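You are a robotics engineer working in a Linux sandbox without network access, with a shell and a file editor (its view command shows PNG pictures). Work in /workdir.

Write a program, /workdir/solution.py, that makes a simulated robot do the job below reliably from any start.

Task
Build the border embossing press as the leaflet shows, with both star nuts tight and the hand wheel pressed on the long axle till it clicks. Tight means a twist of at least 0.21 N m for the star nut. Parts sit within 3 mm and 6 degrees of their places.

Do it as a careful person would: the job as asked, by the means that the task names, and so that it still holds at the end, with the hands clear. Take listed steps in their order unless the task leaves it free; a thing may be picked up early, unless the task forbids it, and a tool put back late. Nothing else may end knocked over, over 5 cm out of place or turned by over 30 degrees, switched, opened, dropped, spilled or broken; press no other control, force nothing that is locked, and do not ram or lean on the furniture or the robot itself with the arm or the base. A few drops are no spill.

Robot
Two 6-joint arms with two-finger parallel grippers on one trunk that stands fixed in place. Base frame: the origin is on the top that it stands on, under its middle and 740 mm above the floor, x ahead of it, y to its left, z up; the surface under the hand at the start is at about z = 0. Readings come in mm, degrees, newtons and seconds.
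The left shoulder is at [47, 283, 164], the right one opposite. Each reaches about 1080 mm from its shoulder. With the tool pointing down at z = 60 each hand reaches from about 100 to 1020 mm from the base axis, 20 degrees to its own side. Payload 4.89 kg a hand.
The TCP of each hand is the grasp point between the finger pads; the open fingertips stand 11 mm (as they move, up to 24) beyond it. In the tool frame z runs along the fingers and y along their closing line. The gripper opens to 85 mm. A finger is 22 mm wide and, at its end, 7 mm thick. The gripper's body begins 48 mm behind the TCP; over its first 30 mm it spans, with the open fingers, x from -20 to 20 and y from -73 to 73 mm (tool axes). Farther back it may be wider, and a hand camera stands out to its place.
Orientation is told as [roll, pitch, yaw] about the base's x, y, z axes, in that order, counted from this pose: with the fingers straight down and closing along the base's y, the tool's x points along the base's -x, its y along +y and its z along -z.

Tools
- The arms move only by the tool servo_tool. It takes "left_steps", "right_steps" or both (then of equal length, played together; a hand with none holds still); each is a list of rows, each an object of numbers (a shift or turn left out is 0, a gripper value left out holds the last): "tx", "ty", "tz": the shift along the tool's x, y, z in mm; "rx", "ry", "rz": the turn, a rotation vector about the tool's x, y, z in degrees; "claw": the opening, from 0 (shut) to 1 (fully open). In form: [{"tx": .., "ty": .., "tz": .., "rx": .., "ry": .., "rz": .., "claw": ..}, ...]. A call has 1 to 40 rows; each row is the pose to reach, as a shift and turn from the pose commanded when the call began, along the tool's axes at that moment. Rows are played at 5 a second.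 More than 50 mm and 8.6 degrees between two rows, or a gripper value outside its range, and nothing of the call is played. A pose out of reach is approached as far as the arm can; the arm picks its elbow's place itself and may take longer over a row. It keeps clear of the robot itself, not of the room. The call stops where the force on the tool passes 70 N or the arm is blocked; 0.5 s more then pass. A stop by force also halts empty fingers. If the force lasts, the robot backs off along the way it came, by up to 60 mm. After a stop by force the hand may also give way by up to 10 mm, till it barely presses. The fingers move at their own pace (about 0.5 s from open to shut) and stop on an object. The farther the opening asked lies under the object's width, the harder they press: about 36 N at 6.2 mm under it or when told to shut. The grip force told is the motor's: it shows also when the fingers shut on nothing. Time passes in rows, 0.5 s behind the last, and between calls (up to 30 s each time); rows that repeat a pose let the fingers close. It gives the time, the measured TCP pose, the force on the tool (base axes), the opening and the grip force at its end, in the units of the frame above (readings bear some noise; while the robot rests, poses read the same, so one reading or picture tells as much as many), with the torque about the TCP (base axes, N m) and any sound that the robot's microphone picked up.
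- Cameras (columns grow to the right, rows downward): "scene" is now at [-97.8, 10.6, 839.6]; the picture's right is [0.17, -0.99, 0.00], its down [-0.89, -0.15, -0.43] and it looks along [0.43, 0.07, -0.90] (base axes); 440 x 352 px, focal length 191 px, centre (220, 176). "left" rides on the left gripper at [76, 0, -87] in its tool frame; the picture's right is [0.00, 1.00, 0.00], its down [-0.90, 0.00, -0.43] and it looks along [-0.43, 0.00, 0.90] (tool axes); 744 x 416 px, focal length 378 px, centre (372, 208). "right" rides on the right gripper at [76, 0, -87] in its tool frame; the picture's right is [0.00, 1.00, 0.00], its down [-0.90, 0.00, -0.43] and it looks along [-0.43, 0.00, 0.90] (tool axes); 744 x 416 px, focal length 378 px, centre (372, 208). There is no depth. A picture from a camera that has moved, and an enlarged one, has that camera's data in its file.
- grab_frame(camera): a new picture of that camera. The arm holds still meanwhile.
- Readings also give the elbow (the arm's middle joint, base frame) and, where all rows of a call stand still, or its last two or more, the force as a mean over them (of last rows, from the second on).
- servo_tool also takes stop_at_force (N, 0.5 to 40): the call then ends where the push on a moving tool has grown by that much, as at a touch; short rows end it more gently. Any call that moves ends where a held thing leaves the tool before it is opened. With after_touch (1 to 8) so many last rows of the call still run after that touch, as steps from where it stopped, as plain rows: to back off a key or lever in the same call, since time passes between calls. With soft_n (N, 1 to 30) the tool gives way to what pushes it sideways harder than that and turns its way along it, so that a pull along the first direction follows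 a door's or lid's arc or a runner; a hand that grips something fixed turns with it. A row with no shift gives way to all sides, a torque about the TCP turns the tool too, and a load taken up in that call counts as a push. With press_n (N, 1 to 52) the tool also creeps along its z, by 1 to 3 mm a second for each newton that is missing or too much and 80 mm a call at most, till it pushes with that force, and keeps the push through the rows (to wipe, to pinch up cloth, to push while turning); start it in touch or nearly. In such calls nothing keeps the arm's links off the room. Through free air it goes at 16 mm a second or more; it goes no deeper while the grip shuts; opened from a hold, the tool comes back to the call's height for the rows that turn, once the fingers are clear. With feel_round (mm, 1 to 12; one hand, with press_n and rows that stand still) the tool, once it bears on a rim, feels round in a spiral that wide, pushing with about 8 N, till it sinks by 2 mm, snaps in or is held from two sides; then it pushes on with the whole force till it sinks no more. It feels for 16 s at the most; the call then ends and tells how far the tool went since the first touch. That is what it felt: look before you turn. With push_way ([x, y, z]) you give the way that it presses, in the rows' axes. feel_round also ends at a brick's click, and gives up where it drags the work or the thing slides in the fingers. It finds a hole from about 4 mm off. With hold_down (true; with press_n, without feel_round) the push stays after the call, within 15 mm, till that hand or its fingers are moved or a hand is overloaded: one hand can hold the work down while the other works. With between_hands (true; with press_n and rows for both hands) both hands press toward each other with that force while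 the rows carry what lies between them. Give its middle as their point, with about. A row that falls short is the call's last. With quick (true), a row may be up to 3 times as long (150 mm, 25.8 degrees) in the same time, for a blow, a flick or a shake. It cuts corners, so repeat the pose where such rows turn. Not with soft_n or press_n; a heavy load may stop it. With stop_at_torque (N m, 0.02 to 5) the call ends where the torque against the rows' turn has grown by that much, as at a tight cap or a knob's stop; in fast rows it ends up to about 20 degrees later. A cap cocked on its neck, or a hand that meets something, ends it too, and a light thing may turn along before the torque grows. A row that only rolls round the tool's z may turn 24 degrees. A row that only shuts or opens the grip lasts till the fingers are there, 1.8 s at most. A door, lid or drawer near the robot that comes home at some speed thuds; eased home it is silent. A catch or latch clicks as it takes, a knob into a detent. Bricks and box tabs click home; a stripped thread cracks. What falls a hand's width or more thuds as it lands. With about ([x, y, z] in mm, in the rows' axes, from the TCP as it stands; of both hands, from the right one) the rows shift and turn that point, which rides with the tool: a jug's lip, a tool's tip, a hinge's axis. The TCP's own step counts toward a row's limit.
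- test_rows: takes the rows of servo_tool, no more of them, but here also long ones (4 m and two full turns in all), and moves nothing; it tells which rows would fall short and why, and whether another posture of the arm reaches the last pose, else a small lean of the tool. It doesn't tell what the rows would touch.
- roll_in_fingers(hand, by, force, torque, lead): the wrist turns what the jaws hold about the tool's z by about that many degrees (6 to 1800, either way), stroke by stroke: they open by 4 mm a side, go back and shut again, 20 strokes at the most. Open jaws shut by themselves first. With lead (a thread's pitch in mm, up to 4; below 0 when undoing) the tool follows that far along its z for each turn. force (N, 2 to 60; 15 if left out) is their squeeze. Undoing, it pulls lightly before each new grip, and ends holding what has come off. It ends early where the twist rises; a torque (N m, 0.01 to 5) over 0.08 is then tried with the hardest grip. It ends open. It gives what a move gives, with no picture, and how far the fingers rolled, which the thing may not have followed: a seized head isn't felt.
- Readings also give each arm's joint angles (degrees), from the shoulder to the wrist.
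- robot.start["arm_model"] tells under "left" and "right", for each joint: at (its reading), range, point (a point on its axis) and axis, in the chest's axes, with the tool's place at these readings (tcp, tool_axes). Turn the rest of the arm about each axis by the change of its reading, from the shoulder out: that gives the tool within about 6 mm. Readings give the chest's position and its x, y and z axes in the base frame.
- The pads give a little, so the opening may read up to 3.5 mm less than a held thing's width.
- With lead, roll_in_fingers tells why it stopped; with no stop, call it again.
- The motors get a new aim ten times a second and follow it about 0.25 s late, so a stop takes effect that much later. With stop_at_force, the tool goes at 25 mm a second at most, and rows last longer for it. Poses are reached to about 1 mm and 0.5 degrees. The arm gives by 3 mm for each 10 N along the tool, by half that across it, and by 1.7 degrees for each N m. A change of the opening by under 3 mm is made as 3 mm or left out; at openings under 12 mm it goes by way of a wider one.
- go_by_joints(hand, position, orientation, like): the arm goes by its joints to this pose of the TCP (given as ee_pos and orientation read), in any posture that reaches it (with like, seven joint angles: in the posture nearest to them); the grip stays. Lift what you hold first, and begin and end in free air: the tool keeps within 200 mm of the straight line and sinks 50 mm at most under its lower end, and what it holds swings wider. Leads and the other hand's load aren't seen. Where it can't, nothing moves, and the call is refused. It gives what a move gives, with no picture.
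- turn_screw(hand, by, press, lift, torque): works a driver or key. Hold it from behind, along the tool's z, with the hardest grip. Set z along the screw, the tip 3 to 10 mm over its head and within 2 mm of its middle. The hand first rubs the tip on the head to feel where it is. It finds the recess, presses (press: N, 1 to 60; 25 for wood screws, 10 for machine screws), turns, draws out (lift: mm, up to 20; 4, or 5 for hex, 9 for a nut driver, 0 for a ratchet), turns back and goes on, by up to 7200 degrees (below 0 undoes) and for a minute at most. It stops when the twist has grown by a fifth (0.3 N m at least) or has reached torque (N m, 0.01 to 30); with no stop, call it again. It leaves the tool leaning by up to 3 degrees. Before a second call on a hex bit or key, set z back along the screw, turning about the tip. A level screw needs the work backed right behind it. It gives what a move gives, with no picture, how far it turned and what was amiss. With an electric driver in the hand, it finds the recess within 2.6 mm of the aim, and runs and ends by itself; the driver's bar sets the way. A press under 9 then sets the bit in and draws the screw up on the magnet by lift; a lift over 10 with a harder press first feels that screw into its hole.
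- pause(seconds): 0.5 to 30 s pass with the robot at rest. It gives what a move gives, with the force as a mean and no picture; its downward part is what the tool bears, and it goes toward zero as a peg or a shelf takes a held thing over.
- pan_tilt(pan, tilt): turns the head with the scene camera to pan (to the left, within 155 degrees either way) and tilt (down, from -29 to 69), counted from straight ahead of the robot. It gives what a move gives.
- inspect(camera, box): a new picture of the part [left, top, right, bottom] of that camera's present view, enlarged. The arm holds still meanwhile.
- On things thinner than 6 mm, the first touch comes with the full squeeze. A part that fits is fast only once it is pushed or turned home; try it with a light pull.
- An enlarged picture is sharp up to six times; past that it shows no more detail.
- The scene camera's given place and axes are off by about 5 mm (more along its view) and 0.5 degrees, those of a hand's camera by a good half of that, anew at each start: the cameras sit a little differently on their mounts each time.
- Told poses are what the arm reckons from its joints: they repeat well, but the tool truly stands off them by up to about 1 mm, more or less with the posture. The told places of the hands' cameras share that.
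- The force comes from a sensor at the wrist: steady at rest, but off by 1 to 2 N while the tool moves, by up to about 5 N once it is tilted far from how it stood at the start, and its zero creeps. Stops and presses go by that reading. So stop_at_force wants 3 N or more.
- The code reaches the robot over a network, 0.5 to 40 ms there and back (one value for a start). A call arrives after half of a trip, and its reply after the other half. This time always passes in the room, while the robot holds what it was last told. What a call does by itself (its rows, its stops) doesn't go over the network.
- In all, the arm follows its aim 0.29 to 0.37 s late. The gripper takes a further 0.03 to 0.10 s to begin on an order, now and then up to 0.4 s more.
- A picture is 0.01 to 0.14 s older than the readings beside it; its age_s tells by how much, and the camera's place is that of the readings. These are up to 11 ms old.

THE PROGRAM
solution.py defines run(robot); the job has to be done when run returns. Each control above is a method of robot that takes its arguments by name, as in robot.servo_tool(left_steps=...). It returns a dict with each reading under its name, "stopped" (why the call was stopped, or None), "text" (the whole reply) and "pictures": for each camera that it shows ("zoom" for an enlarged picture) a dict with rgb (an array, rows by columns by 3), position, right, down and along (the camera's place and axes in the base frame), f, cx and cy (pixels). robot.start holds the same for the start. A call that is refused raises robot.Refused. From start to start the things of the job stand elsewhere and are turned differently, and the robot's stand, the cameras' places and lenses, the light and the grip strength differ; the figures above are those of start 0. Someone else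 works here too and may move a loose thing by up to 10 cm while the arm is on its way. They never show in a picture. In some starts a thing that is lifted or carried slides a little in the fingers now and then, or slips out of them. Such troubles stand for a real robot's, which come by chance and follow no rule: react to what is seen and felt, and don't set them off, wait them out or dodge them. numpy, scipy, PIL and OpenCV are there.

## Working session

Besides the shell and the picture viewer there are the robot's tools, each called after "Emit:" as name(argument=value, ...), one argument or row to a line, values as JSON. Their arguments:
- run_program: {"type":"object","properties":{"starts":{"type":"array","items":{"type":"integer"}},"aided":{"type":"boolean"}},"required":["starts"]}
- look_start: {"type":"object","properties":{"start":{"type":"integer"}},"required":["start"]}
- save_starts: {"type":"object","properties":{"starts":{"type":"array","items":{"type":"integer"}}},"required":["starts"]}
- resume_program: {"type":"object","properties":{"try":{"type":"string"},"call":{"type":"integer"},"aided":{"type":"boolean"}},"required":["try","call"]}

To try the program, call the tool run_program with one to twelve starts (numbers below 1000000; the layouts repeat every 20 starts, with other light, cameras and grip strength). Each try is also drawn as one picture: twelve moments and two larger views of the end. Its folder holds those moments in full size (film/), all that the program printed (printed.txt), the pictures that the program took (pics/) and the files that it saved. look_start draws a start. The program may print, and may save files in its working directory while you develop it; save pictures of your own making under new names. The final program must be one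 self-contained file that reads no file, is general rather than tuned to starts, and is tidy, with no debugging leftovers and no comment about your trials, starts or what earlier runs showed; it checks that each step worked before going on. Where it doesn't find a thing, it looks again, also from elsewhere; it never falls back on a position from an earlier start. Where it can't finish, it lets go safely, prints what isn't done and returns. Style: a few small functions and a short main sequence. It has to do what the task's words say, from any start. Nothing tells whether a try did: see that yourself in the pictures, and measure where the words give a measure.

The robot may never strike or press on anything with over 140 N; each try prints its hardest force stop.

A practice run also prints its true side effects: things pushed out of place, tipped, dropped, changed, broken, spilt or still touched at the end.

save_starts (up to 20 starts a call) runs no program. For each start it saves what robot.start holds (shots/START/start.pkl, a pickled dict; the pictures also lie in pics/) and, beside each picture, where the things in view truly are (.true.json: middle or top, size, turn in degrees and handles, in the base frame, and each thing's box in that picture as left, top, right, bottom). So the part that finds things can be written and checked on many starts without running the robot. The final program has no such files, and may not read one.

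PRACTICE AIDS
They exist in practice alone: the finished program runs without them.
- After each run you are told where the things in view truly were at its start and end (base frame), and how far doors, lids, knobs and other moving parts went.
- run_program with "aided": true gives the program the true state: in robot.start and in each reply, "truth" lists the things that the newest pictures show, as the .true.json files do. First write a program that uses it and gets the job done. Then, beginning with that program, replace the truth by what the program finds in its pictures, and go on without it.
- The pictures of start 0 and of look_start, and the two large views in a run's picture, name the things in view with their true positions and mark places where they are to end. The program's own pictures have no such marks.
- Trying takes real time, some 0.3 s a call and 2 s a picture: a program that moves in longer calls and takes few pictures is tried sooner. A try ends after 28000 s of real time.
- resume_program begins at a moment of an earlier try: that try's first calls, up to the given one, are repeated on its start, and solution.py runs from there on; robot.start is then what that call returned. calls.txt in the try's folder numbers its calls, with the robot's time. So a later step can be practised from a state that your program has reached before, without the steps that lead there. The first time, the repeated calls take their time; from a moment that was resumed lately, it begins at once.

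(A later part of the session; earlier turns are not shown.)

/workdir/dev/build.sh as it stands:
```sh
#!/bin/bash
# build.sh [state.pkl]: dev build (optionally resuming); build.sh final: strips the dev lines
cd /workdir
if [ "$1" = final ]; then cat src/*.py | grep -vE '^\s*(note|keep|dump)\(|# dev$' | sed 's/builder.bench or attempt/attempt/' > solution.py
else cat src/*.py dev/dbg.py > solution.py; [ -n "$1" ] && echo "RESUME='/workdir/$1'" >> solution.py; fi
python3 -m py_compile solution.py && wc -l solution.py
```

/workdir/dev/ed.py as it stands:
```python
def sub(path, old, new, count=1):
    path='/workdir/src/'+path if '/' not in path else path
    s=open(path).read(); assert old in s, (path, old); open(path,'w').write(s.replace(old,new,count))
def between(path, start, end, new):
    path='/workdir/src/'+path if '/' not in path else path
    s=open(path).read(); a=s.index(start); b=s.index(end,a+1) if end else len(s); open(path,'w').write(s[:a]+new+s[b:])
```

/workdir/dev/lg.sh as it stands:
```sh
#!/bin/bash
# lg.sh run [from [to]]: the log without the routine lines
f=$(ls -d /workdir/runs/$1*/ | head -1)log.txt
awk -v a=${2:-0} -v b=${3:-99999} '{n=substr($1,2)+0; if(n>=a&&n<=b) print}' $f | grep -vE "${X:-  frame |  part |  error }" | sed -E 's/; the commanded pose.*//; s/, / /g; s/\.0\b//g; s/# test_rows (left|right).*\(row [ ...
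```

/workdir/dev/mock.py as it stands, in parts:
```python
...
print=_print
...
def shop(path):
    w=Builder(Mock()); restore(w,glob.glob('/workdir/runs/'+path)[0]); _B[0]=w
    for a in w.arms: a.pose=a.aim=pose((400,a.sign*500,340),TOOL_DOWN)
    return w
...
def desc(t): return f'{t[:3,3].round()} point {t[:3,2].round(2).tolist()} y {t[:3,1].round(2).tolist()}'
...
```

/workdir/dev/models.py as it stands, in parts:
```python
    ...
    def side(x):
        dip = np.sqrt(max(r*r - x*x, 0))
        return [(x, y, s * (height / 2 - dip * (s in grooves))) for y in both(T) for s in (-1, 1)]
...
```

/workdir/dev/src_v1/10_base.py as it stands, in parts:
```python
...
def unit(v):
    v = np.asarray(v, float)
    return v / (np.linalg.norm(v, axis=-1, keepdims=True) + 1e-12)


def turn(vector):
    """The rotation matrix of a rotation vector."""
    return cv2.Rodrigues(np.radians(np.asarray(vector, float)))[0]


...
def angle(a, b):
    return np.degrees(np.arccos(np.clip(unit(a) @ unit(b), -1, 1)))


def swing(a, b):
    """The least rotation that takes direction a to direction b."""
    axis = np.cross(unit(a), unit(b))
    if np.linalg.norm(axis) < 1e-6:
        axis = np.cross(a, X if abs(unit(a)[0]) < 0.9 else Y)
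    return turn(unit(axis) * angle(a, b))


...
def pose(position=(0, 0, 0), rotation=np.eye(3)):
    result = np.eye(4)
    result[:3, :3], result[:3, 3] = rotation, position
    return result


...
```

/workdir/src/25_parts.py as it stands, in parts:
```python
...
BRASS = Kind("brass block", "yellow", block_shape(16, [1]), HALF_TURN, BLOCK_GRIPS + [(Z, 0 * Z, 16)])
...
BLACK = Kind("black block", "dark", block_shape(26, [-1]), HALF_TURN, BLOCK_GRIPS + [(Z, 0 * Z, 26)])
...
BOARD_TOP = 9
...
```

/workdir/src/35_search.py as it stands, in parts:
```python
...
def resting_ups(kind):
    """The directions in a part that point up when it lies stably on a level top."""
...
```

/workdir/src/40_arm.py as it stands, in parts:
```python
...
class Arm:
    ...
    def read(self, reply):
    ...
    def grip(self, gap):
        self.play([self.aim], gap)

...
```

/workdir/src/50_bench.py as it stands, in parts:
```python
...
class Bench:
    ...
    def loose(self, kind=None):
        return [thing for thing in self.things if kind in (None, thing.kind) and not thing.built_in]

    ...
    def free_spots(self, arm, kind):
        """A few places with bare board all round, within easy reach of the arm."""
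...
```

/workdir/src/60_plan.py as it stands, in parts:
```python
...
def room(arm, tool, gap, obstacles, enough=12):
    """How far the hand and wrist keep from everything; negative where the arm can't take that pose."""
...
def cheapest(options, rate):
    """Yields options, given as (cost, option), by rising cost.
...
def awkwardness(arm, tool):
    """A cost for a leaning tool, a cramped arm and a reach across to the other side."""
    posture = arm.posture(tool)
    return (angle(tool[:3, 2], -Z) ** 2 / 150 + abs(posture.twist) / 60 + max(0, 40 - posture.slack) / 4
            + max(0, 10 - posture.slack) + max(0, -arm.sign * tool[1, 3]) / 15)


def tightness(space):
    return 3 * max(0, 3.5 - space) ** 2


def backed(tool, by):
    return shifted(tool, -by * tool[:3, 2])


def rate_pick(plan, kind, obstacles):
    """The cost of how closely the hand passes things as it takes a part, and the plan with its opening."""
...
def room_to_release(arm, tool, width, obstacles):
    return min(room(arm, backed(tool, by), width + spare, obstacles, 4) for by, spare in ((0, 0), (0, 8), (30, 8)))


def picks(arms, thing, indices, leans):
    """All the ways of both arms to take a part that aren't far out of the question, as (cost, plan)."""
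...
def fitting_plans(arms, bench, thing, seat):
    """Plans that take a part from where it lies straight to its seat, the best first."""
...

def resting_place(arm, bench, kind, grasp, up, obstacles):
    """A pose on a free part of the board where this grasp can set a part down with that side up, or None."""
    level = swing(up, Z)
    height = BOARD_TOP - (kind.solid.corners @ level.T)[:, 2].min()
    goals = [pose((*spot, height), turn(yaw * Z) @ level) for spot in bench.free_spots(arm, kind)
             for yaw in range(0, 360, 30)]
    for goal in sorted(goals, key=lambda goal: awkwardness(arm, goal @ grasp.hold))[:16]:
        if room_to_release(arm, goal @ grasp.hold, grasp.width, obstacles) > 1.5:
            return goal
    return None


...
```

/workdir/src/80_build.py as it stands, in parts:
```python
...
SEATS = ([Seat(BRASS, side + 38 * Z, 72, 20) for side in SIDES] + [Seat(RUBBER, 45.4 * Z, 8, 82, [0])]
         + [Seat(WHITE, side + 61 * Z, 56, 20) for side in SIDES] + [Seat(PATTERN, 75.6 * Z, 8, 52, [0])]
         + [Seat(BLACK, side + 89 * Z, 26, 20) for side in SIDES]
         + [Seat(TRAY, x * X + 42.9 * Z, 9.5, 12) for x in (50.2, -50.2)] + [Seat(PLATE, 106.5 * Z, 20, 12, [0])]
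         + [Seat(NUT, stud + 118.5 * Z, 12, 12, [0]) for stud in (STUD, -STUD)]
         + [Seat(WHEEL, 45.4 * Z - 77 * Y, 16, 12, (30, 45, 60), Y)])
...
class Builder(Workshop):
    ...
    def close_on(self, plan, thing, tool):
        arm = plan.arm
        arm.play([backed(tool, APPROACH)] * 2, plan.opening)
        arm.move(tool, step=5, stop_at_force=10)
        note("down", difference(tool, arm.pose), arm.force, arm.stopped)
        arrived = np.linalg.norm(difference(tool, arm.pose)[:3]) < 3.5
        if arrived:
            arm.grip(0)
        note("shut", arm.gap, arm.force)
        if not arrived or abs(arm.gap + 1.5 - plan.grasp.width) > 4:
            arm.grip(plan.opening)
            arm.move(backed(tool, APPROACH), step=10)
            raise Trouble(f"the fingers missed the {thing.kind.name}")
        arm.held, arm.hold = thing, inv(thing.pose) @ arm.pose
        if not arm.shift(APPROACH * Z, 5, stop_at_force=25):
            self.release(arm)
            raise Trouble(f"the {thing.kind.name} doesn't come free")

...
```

```bash
cd /workdir && for s in 27 35 26; do echo == $s; grep -B7 -A14 "PRINT Hitch" runs/024_start$s/log.txt | grep -vE "  frame |  error " | sed -E 's/, / /g; s/\.0\b//g' | cut -c1-170; done | head -150
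```

```text
== 27
[173]   part [1.1 -0.2 -0.3 -0.7 0 -0.1] [[0.78 329.44] [0.73 221.68]]
[173] check rubber roller [1.1 -0.2 -0.3 -0.7 0 -0.1] True
[173] SAVED 3 real 498 cpu 129
[181] examined white block 2 0.73 [0.1 0.3 -3.5]
[184] hover left 34 [0 -13.5 15.4] [32 -18 118] 50 [0.1 -0 -0.1 -0.1 0.1 0] [0.17 218.14]
[184] PRINT Hitch: the white block has moved.
[190] examined white block 2 0.71 [1.2 -0.2 -4.1]
[193] hover left 21 [0 0 19.3] [-0 0 -44] 37 [0.4 0.7 -0.1 -0.4 1 -0.2] [0.74 227.99]
[195] down [1.4 -0.2 -0 -0 -0.1 0.1] [-0.4 -0.6 0.1] None
[196] shut 20.8 [-0.1 -0.4 -0.1]
[204]   part [0.3 1.8 3.1 -0.2 -0.4 0.1] [[0.88 198.18] [0.88 133.87]]
[210]   part [-0.1 -0.2 -0 -0.1 -0.1 0] [[0.91 199.37] [0.84 117.95]]
[211] in None [0.1 0.1 0.7 0.1 -0.2 0.1] [-0.5 -0.6 0.7]
[215]   part [0.4 -0.2 -0.7 0 0.2 0] [[0.88 159.63] [0.84 162.4]]
[215] check white block [0.4 -0.2 -0.7 0 0.2 0] True
[215] SAVED 4 real 574 cpu 152
[223] examined white block 2 0 0
[223] missing ['white block']
[232] found white block 0.9 [250 328.2 25.5] [-0 -0 63]
[232] PRINT Hitch: the white block was not where it had been.
[238] examined white block 2 0.75 [0.6 -0.2 -4]
[241] hover left 21 [-10.4 0 23.4] [-15 -9 -117] 37 [0.7 -0.5 0.9 0.4 0.4 -0.2] [0.89 226.09]
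[243] down [-0.6 0.3 -0.1 -0 -0.1 0.2] [0.7 -1.9 0.5] None
[244] shut 20.8 [0.8 -1.8 0.3]
[252]   part [0.2 -0.6 1.3 0.3 -0.2 -0.1] [[0.85 158.93] [0.9 224.15]]
[257]   part [-0.3 -0.1 -0 0.1 -0 0.1] [[0.91 151.03] [0.84 222.62]]
[259] in None [0.5 0 4 0.3 0 -0.1] [-0.5 -1.3 0.9]
== 35
[123] SAVED 1 real 494 cpu 145
[131] examined hand wheel 1 0 0
[131] examined brass block 2 0.91 [0.4 0.5 -3.3]
[134] hover right 21 [4 0 19.3] [1 0 -37] 37 [-0.1 -0.2 0.1 -0.2 0 0] [0.96 219.79]
[136] down [0.2 0.9 -0 0.1 -0 -0.2] [-0.1 -0.5 0.2] None
[137] shut 20.8 [-0.5 0 1.4]
[138]   # servo_tool stopped in row 6 (right hand): the held thing left the tool; the commanded pose is now the measured one
[138] PRINT Hitch: the brass block has slipped out of the fingers.
[139] missing ['brass block']
[148] found brass block 0.69 [363.2 -239.9 17.9] [-2 -1 143]
[154] examined hand wheel 1 0 0
[154] examined brass block 2 0.86 [0.3 0.4 -1.6]
[157] hover right 21 [4 0 19.3] [-0 -0 -36] 37 [-0.1 -0.2 0.2 0.1 -0 -0.1] [0.96 219.73]
[159] down [0.7 0.8 0.2 0.3 -0.1 0.1] [-0.2 0.3 1.2] None
[160] shut 20.8 [-0.4 0.2 1.4]
[168]   part [-0 1.2 1 0.2 0.9 -0] [[0.86 168.14] [0.81 107.74]]
[174]   part [-0.1 0.1 -0.2 0.1 0.3 -0.1] [[0.9 156.24] [0.78 106.56]]
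--
[500] SAVED 10 real 932 cpu 248
[508] examined star nut 2 0.73 [0.5 -0.4 -2.2]
[508] examined top plate 2 0.83 [0.5 0.3 -2.5]
[511] hover right 58 [0 0 12] [-1 -0 90] 74 [0.6 -0.6 0.5 0.3 0 0.1] [0.88 375.68]
[513] down [-0.4 -0.1 -0.8 -0.3 0.4 -0.4] [0.1 -0.6 0.6] None
[514] shut 58 [0.6 -0.3 0.9]
[517]   # servo_tool stopped in row 5 (right hand): the held thing left the tool; the commanded pose is now the measured one
[518] PRINT Hitch: the top plate has slipped out of the fingers.
[519] missing ['top plate']
[528] found top plate 0.8 [494.1 -122.4 22.4] [1 0 173]
[534] examined star nut 2 0.72 [0.2 -0 -0.1]
[534] examined top plate 2 0.82 [0.2 -0 -1.8]
[537] hover right 58 [0 0 12] [-1 -1 83] 74 [0.4 -0.6 0.5 0.2 0.1 0] [0.88 375.76]
[539] down [0.8 0.5 0.3 0.3 -0.2 0.1] [-0.2 -0.4 0.6] None
[540] shut 58 [-0.3 0.2 0.6]
[548]   part [0.1 0.5 -0.4 0.1 0.5 0.2] [[0.93 238.68] [0.91 291.57]]
[552]   part [0.1 -0 0.3 -0 0.3 -0] [[0.91 238.67] [0.91 298.11]]
== 26
[310] check black block [0.2 0 -0.8 -0 0 -0] True
[310] SAVED 7 real 720 cpu 201
[318] examined black block 2 0.88 [-0.1 -0 0.1]
[321] hover right 34 [0 -9 15.7] [-37 -13 -136] 50 [-0.4 0.3 0 0.1 -0.3 0] [0.96 184.53]
[323] down [-0.4 -0.1 1.2 -0.3 0.2 -0.2] [0.1 0.4 1.1] None
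[324] shut 34 [0 0.5 1.2]
[327]   # servo_tool heard: thud / stopped in row 7 (right hand): the held thing left the tool; the commanded pose is now the measured one
[327] PRINT Hitch: the black block has slipped out of the fingers.
[328] missing ['black block']
[337] found black block 0.72 [247.7 -373.4 8.8] [82 46 46]
[343] examined black block 2 0.85 [-0.2 0.2 1.5]
[346] hover right 34 [0 -17 17] [12 44 -29] 50 [0.2 -0.1 -0.3 -0.1 0 0] [0.96 176.73]
[348] down [-0.1 0.2 0.4 0.4 -0.1 -0] [0 -0.8 1.9] None
[349] shut 34 [-0.1 -0.9 2.2]
[350]   # servo_tool stopped in row 7 (right hand): the held thing left the tool; the commanded pose is now the measured one
[350] PRINT Hitch: the black block has slipped out of the fingers.
[351] missing ['black block']
[360] found black block 0.74 [247.7 -372.4 8] [82 46 46]
[366] examined black block 2 0.87 [0.1 0 2.2]
[369] hover right 34 [0 -17 17] [13 44 -29] 50 [-0.2 -0.1 -0.1 0.1 0.1 -0] [0.95 176.67]
[371] down [0.2 0.6 0.4 0.4 -0.2 0.2] [-0.4 -0.6 2.1] None
[372] shut 34 [-0.4 -0.7 2.3]
[376] set down [0.2 0.3 0.7 0.3 -0 -0.1] [0.1 -0.6 2.1]
[384] examined black block 2 0.9 [-0.1 -0 -1.8]
[387] hover right 21 [0 0 21.3] [0 -0 0] 37 [0 -0.1 0.1 0 0 0] [0.96 151.04]
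[389] down [0.1 0.1 -0.3 0.3 -0.3 -0] [-0.9 -0.1 0.1] None
[390] shut 20.7 [-0.7 -0.1 0.1]
[398]   part [-0.7 0.2 1 0.1 0.4 -0] [[0.75 105.57] [0.9 141.53]]
```

```bash
cd /workdir && X=zzz W=220 dev/lg.sh 024_start27 135 173; echo;  X=zzz W=220 dev/lg.sh 024_start35 300 335; sed -n 150,158p runs/024_start27/calls.txt
```

```text
[135]   error [-0.7 -0.9 -0.1 0.3 -0.4 -0] [0.1 -0.1 -0.2 0.2 0.1 -0]
[136] in None [0.2 0 -0.4 -0.2 -0.1 0] [0.5 0.4 -0.1]
[140]   frame [0.7 -0 0.6 0.1 -0.1 0] [0.87 756.74]
[140]   frame [-0.1 -0 -0.9 -0 0.2 -0.1] [0.87 983.24]
[140]   part [0.1 0 -0.8 0.1 -0.3 -0] [[0.9 69.07] [0.94 156.04]]
[140] check brass block [0.1 0 -0.8 0.1 -0.3 -0] True
[140] SAVED 2 real 460 cpu 123
[148] examined rubber roller 2 0.65 [0.5 0.1 -1]
[151] hover left 29 [0 0 16.6] [-3 -4 90] 45 [-0.9 -0.6 -0.1 0.5 -0 0.2] [0.62 368.37]
[153] down [0.2 0.8 1 0.2 -0.3 0.3] [-0.6 -0.5 0.2] None
[154]   # servo_tool stopped in row 1 (left hand): the force on the tool passed its limit at 70 N (the readings are from after the stop)
[154] shut 29.1 [-0.8 -0.9 1.7]
[162]   frame [-1 -1.6 0.8 0.3 -0.2 0] [0.88 1097.94]
[162]   frame [0.5 -0.3 0.1 -0 0 0.1] [0.72 623.46]
[162]   part [0.4 0.2 2.1 -1.3 -0 -0.3] [[0.66 291.82] [0.76 162.41]]
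[165]   error [-1.1 -0.3 -84.5 1.4 -0 0] [-0.2 -0.1 -0.2 0.2 0.2 0]
[168]   frame [-1.5 -1.9 0.9 0.1 -0.2 0] [0.87 910.15]
[168]   frame [0.4 -0.2 0 -0 0 0.1] [0.8 1043.67]
[168]   part [0.2 -0.2 0.4 -0.1 0 -0] [[0.69 301.99] [0.63 217.35]]
[168]   error [-0.4 0.1 -0.5 0.3 -0 0.1] [-0.4 0.1 -0.5 0.3 -0 0.1]
[169] in None [1.1 -0.5 0 -0.4 -0.4 -0.1] [-0.9 -0.5 0.4]
[173]   frame [-1.2 -1.5 0.3 0.2 -0.3 0] [0.9 1062.33]
[173]   frame [0.4 -0.3 0.1 -0 0.1 0.1] [0.82 1186.83]
[173]   part [1.1 -0.2 -0.3 -0.7 0 -0.1] [[0.78 329.44] [0.73 221.68]]
[173] check rubber roller [1.1 -0.2 -0.3 -0.7 0 -0.1] True
[173] SAVED 3 real 498 cpu 129

[300] in None [0 -0.1 -0.5 0 0.2 0] [0.5 0.7 1.4]
[304]   frame [-0.2 0 0.4 0.1 0 0] [0.9 719.16]
[304]   frame [-0 -0.6 0.1 0 0 -0] [0.86 822.78]
[304]   part [0.1 0.2 -0.6 -0 0.1 0.1] [[0.89 153.29] [0.84 190.4]]
[304] check white block [0.1 0.2 -0.6 -0 0.1 0.1] True
[304] SAVED 5 real 733 cpu 194
[313] examined pattern roller 2 0.73 [0.7 0.1 -0.8]
[316] hover left 29 [0 0 16.6] [-6 -6 90] 45 [0.2 0.1 -0.1 0.3 0 0] [0.74 332.45]
[318] down [0.2 1.3 0.4 -0.1 -0 0.3] [0.5 -1 0.5] None
[319]   # servo_tool stopped in row 1 (left hand): the force on the tool passed its limit at 70 N (the readings are from after the stop)
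[319] shut 28.9 [0 -1 -1.4]
[328]   frame [0 -0.2 0.5 0 0 -0] [0.88 958.04]
[328]   frame [0.3 -0.2 0.1 -0 -0 0] [0.86 281.88]
[328]   part [0.2 0.9 1.1 0.8 0 0.2] [[0.65 256.43] [0.69 213.39]]
[330]   error [-0.6 -1.4 -52.9 -0.9 -0 -0.2] [0.4 -0.1 -0.4 0.1 0.1 -0.2]
[333]   frame [-0.1 -0.3 0.6 0 0 -0.1] [0.89 956.13]
[333]   frame [0.4 0.2 -0 -0.1 -0.1 0] [0.82 773.17]
[333]   part [-0.1 0.3 -0.2 -0.1 -0 0.1] [[0.62 256.52] [0.64 222.99]]
[333]   error [0.4 -0.3 -0.2 0.3 0 -0.3] [0.4 -0.3 -0.2 0.3 0 -0.3]
[334] in None [0 0.3 -0.7 0 0.1 0.4] [-0.2 -1 -2.4]
150 256.9 s servo_tool
151 256.9 s inspect
152 258.1 s servo_tool
153 261.2 s servo_tool
154 262.2 s servo_tool
155 265.0 s servo_tool
156 265.2 s test_rows
157 268.8 s servo_tool
158 269.1 s test_rows
```

```bash
cd /workdir && python3 - <<'E'
exec(open('dev/ed.py').read())
between('60_plan.py',"def resting_place(","",'''def righting_cost(arm, place, obstacles):
    """How awkward it is to come at a part from its top, where it lies on its side."""
    if abs(place[2, 2]) > 0.5:
        return 0
    pointing = -unit(place[:3, 2] + Z)
    line = unit(np.cross(pointing, Z))
    tool = backed(pose(place[:3, 3], np.column_stack([np.cross(line, pointing), line, pointing])), 40)
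    return awkwardness(arm, tool) + 50 * (room(arm, tool, 50, obstacles, 1) < 0)


def resting_place(arm, bench, kind, grasp, up, obstacles):
    """A pose on a free part of the board where this grasp can set a part down with that side up, or None."""
    level = swing(up, Z)
    height = BOARD_TOP - (kind.solid.corners @ level.T)[:, 2].min()
    goals = [pose((*spot, height), turn(yaw * Z) @ level) for spot in bench.free_spots(arm, kind)
             for yaw in range(0, 360, 30)]
    goals.sort(key=lambda goal: awkwardness(arm, goal @ grasp.hold) + righting_cost(arm, goal, obstacles))
    return next((goal for goal in goals[:16] if room_to_release(arm, goal @ grasp.hold, grasp.width, obstacles) > 1.5),
                None)


def staging_plans(arms, bench, thing):
    """Plans that set a part down in the open: first those that leave it more upright, then those that don't."""
    kind, obstacles = thing.kind, bench.obstacles(thing)
    tipped = min(angle((thing.pose @ alike)[:3, 2], Z) for alike in kind.alike)
    ups = [alike[:3, :3] @ up for up in resting_ups(kind) for alike in kind.alike if up[2] < 0.99]

    def rate(option):
        plan, up = option
        pick = rate_pick(plan, kind, obstacles)
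        if pick and (goal := resting_place(plan.arm, bench, kind, plan.grasp, up, obstacles)) is not None:
            space = room_to_release(plan.arm, goal @ plan.grasp.hold, plan.grasp.width, obstacles)
            return pick[0] + tightness(space) + awkwardness(plan.arm, plan.tool), pick[1]._replace(goal=goal)
        return None

    takes = list(picks(arms, thing, range(len(kind.grips)), range(0, 360, 15)))
    for group in ([Z] + [up for up in ups if angle(up, Z) < tipped - 45],
                  [up for up in ups if abs(angle(up, Z) - tipped) <= 45]):
        yield from cheapest([(cost + (angle(plan.tool[:3, 2], -Z) ** 2 + lean ** 2) / 150 + angle(up, Z), (plan, up))
                             for cost, plan in takes for up in group
                             if (lean := angle(plan.grasp.hold[:3, 2], -up)) < 65], rate)
''')
sub('80_build.py','''        if arrived:
            arm.grip(0)
''','''        if arrived:
            arm.grip(plan.grasp.width - 2)
            arm.grip(0)
''')
E
cat > dev/t_stage.py <<'E'
exec(open('/workdir/dev/mock.py').read())
def solve(w,t,seat):
    b=w.bench
    for k in range(4):
        t0=time.time(); pl=next(fitting_plans(w.arms,b,t,seat),None)
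        if pl: print('   fit',pl.arm.side,desc(pl.tool),'%.1fs'%(time.time()-t0)); return True
        pl=next(staging_plans(w.arms,b,t),None)
        if not pl: print('   NONE %.1fs'%(time.time()-t0)); return False
        print('   stage',pl.arm.side,pl.grasp.width,desc(pl.tool),'->',desc(pl.goal@pl.grasp.hold),'up',pl.goal[:3,2].round(1),'%.1fs'%(time.time()-t0)); t.pose=pl.goal
if __name__=='__main__':
  for path,kind in (('024_start22/state_1.pkl',BRASS),('024_start25/state_7.pkl',BLACK)):
    w=shop(path); b=w.bench; seat=SEATS[sum(t.built_in for t in b.things)]
    for t in b.loose(kind):
        print(' thing',t.pose[:3,3],t.pose[:3,2].round(2).tolist()); solve(w,t,seat)
E
OMP_NUM_THREADS=1 python3 dev/t_stage.py
```

```text
 thing [522.3 345.6  10. ] [0.89, 0.46, 0.01]
   stage left 34 [522. 346.  38.] point [0.01, 0.0, -1.0] y [-0.46, 0.89, -0.0] -> [304. 188.  48.] point [0.0, -0.0, -1.0] y [0.0, 1.0, 0.0] up [ 1. -0.  0.] 4.7s
   stage left 34 [322. 188.  38.] point [-0.71, -0.0, -0.71] y [0.0, 1.0, -0.0] -> [285. -82.  35.] point [0.35, -0.61, -0.71] y [0.87, 0.5, 0.0] up [-0. -0.  1.] 25.3s
   fit right [297. -96.  36.] point [0.0, 0.0, -1.0] y [-0.5, 0.87, 0.0] 4.5s
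 thing [ 206.1 -372.4    9.8] [-1.0, 0.06, 0.07]
   stage right 34 [ 215. -374.   34.] point [-0.33, 0.05, -0.94] y [-0.06, -1.0, -0.03] -> [ 305. -134.   45.] point [0.26, -0.0, -0.97] y [0.0, 1.0, 0.0] up [ 1. -0.  0.] 11.0s
   stage left 34 [ 323. -134.   39.] point [-0.5, 0.0, -0.87] y [-0.0, -1.0, 0.0] -> [307. 204.  33.] point [-0.87, 0.0, -0.5] y [0.0, 1.0, 0.0] up [-0. -0.  1.] 20.7s
   fit left [288. 204.  43.] point [0.0, 0.0, -1.0] y [1.0, -0.0, 0.0] 4.7s
```

```bash
cd /workdir && dev/build.sh
```

```text
1785 solution.py
```

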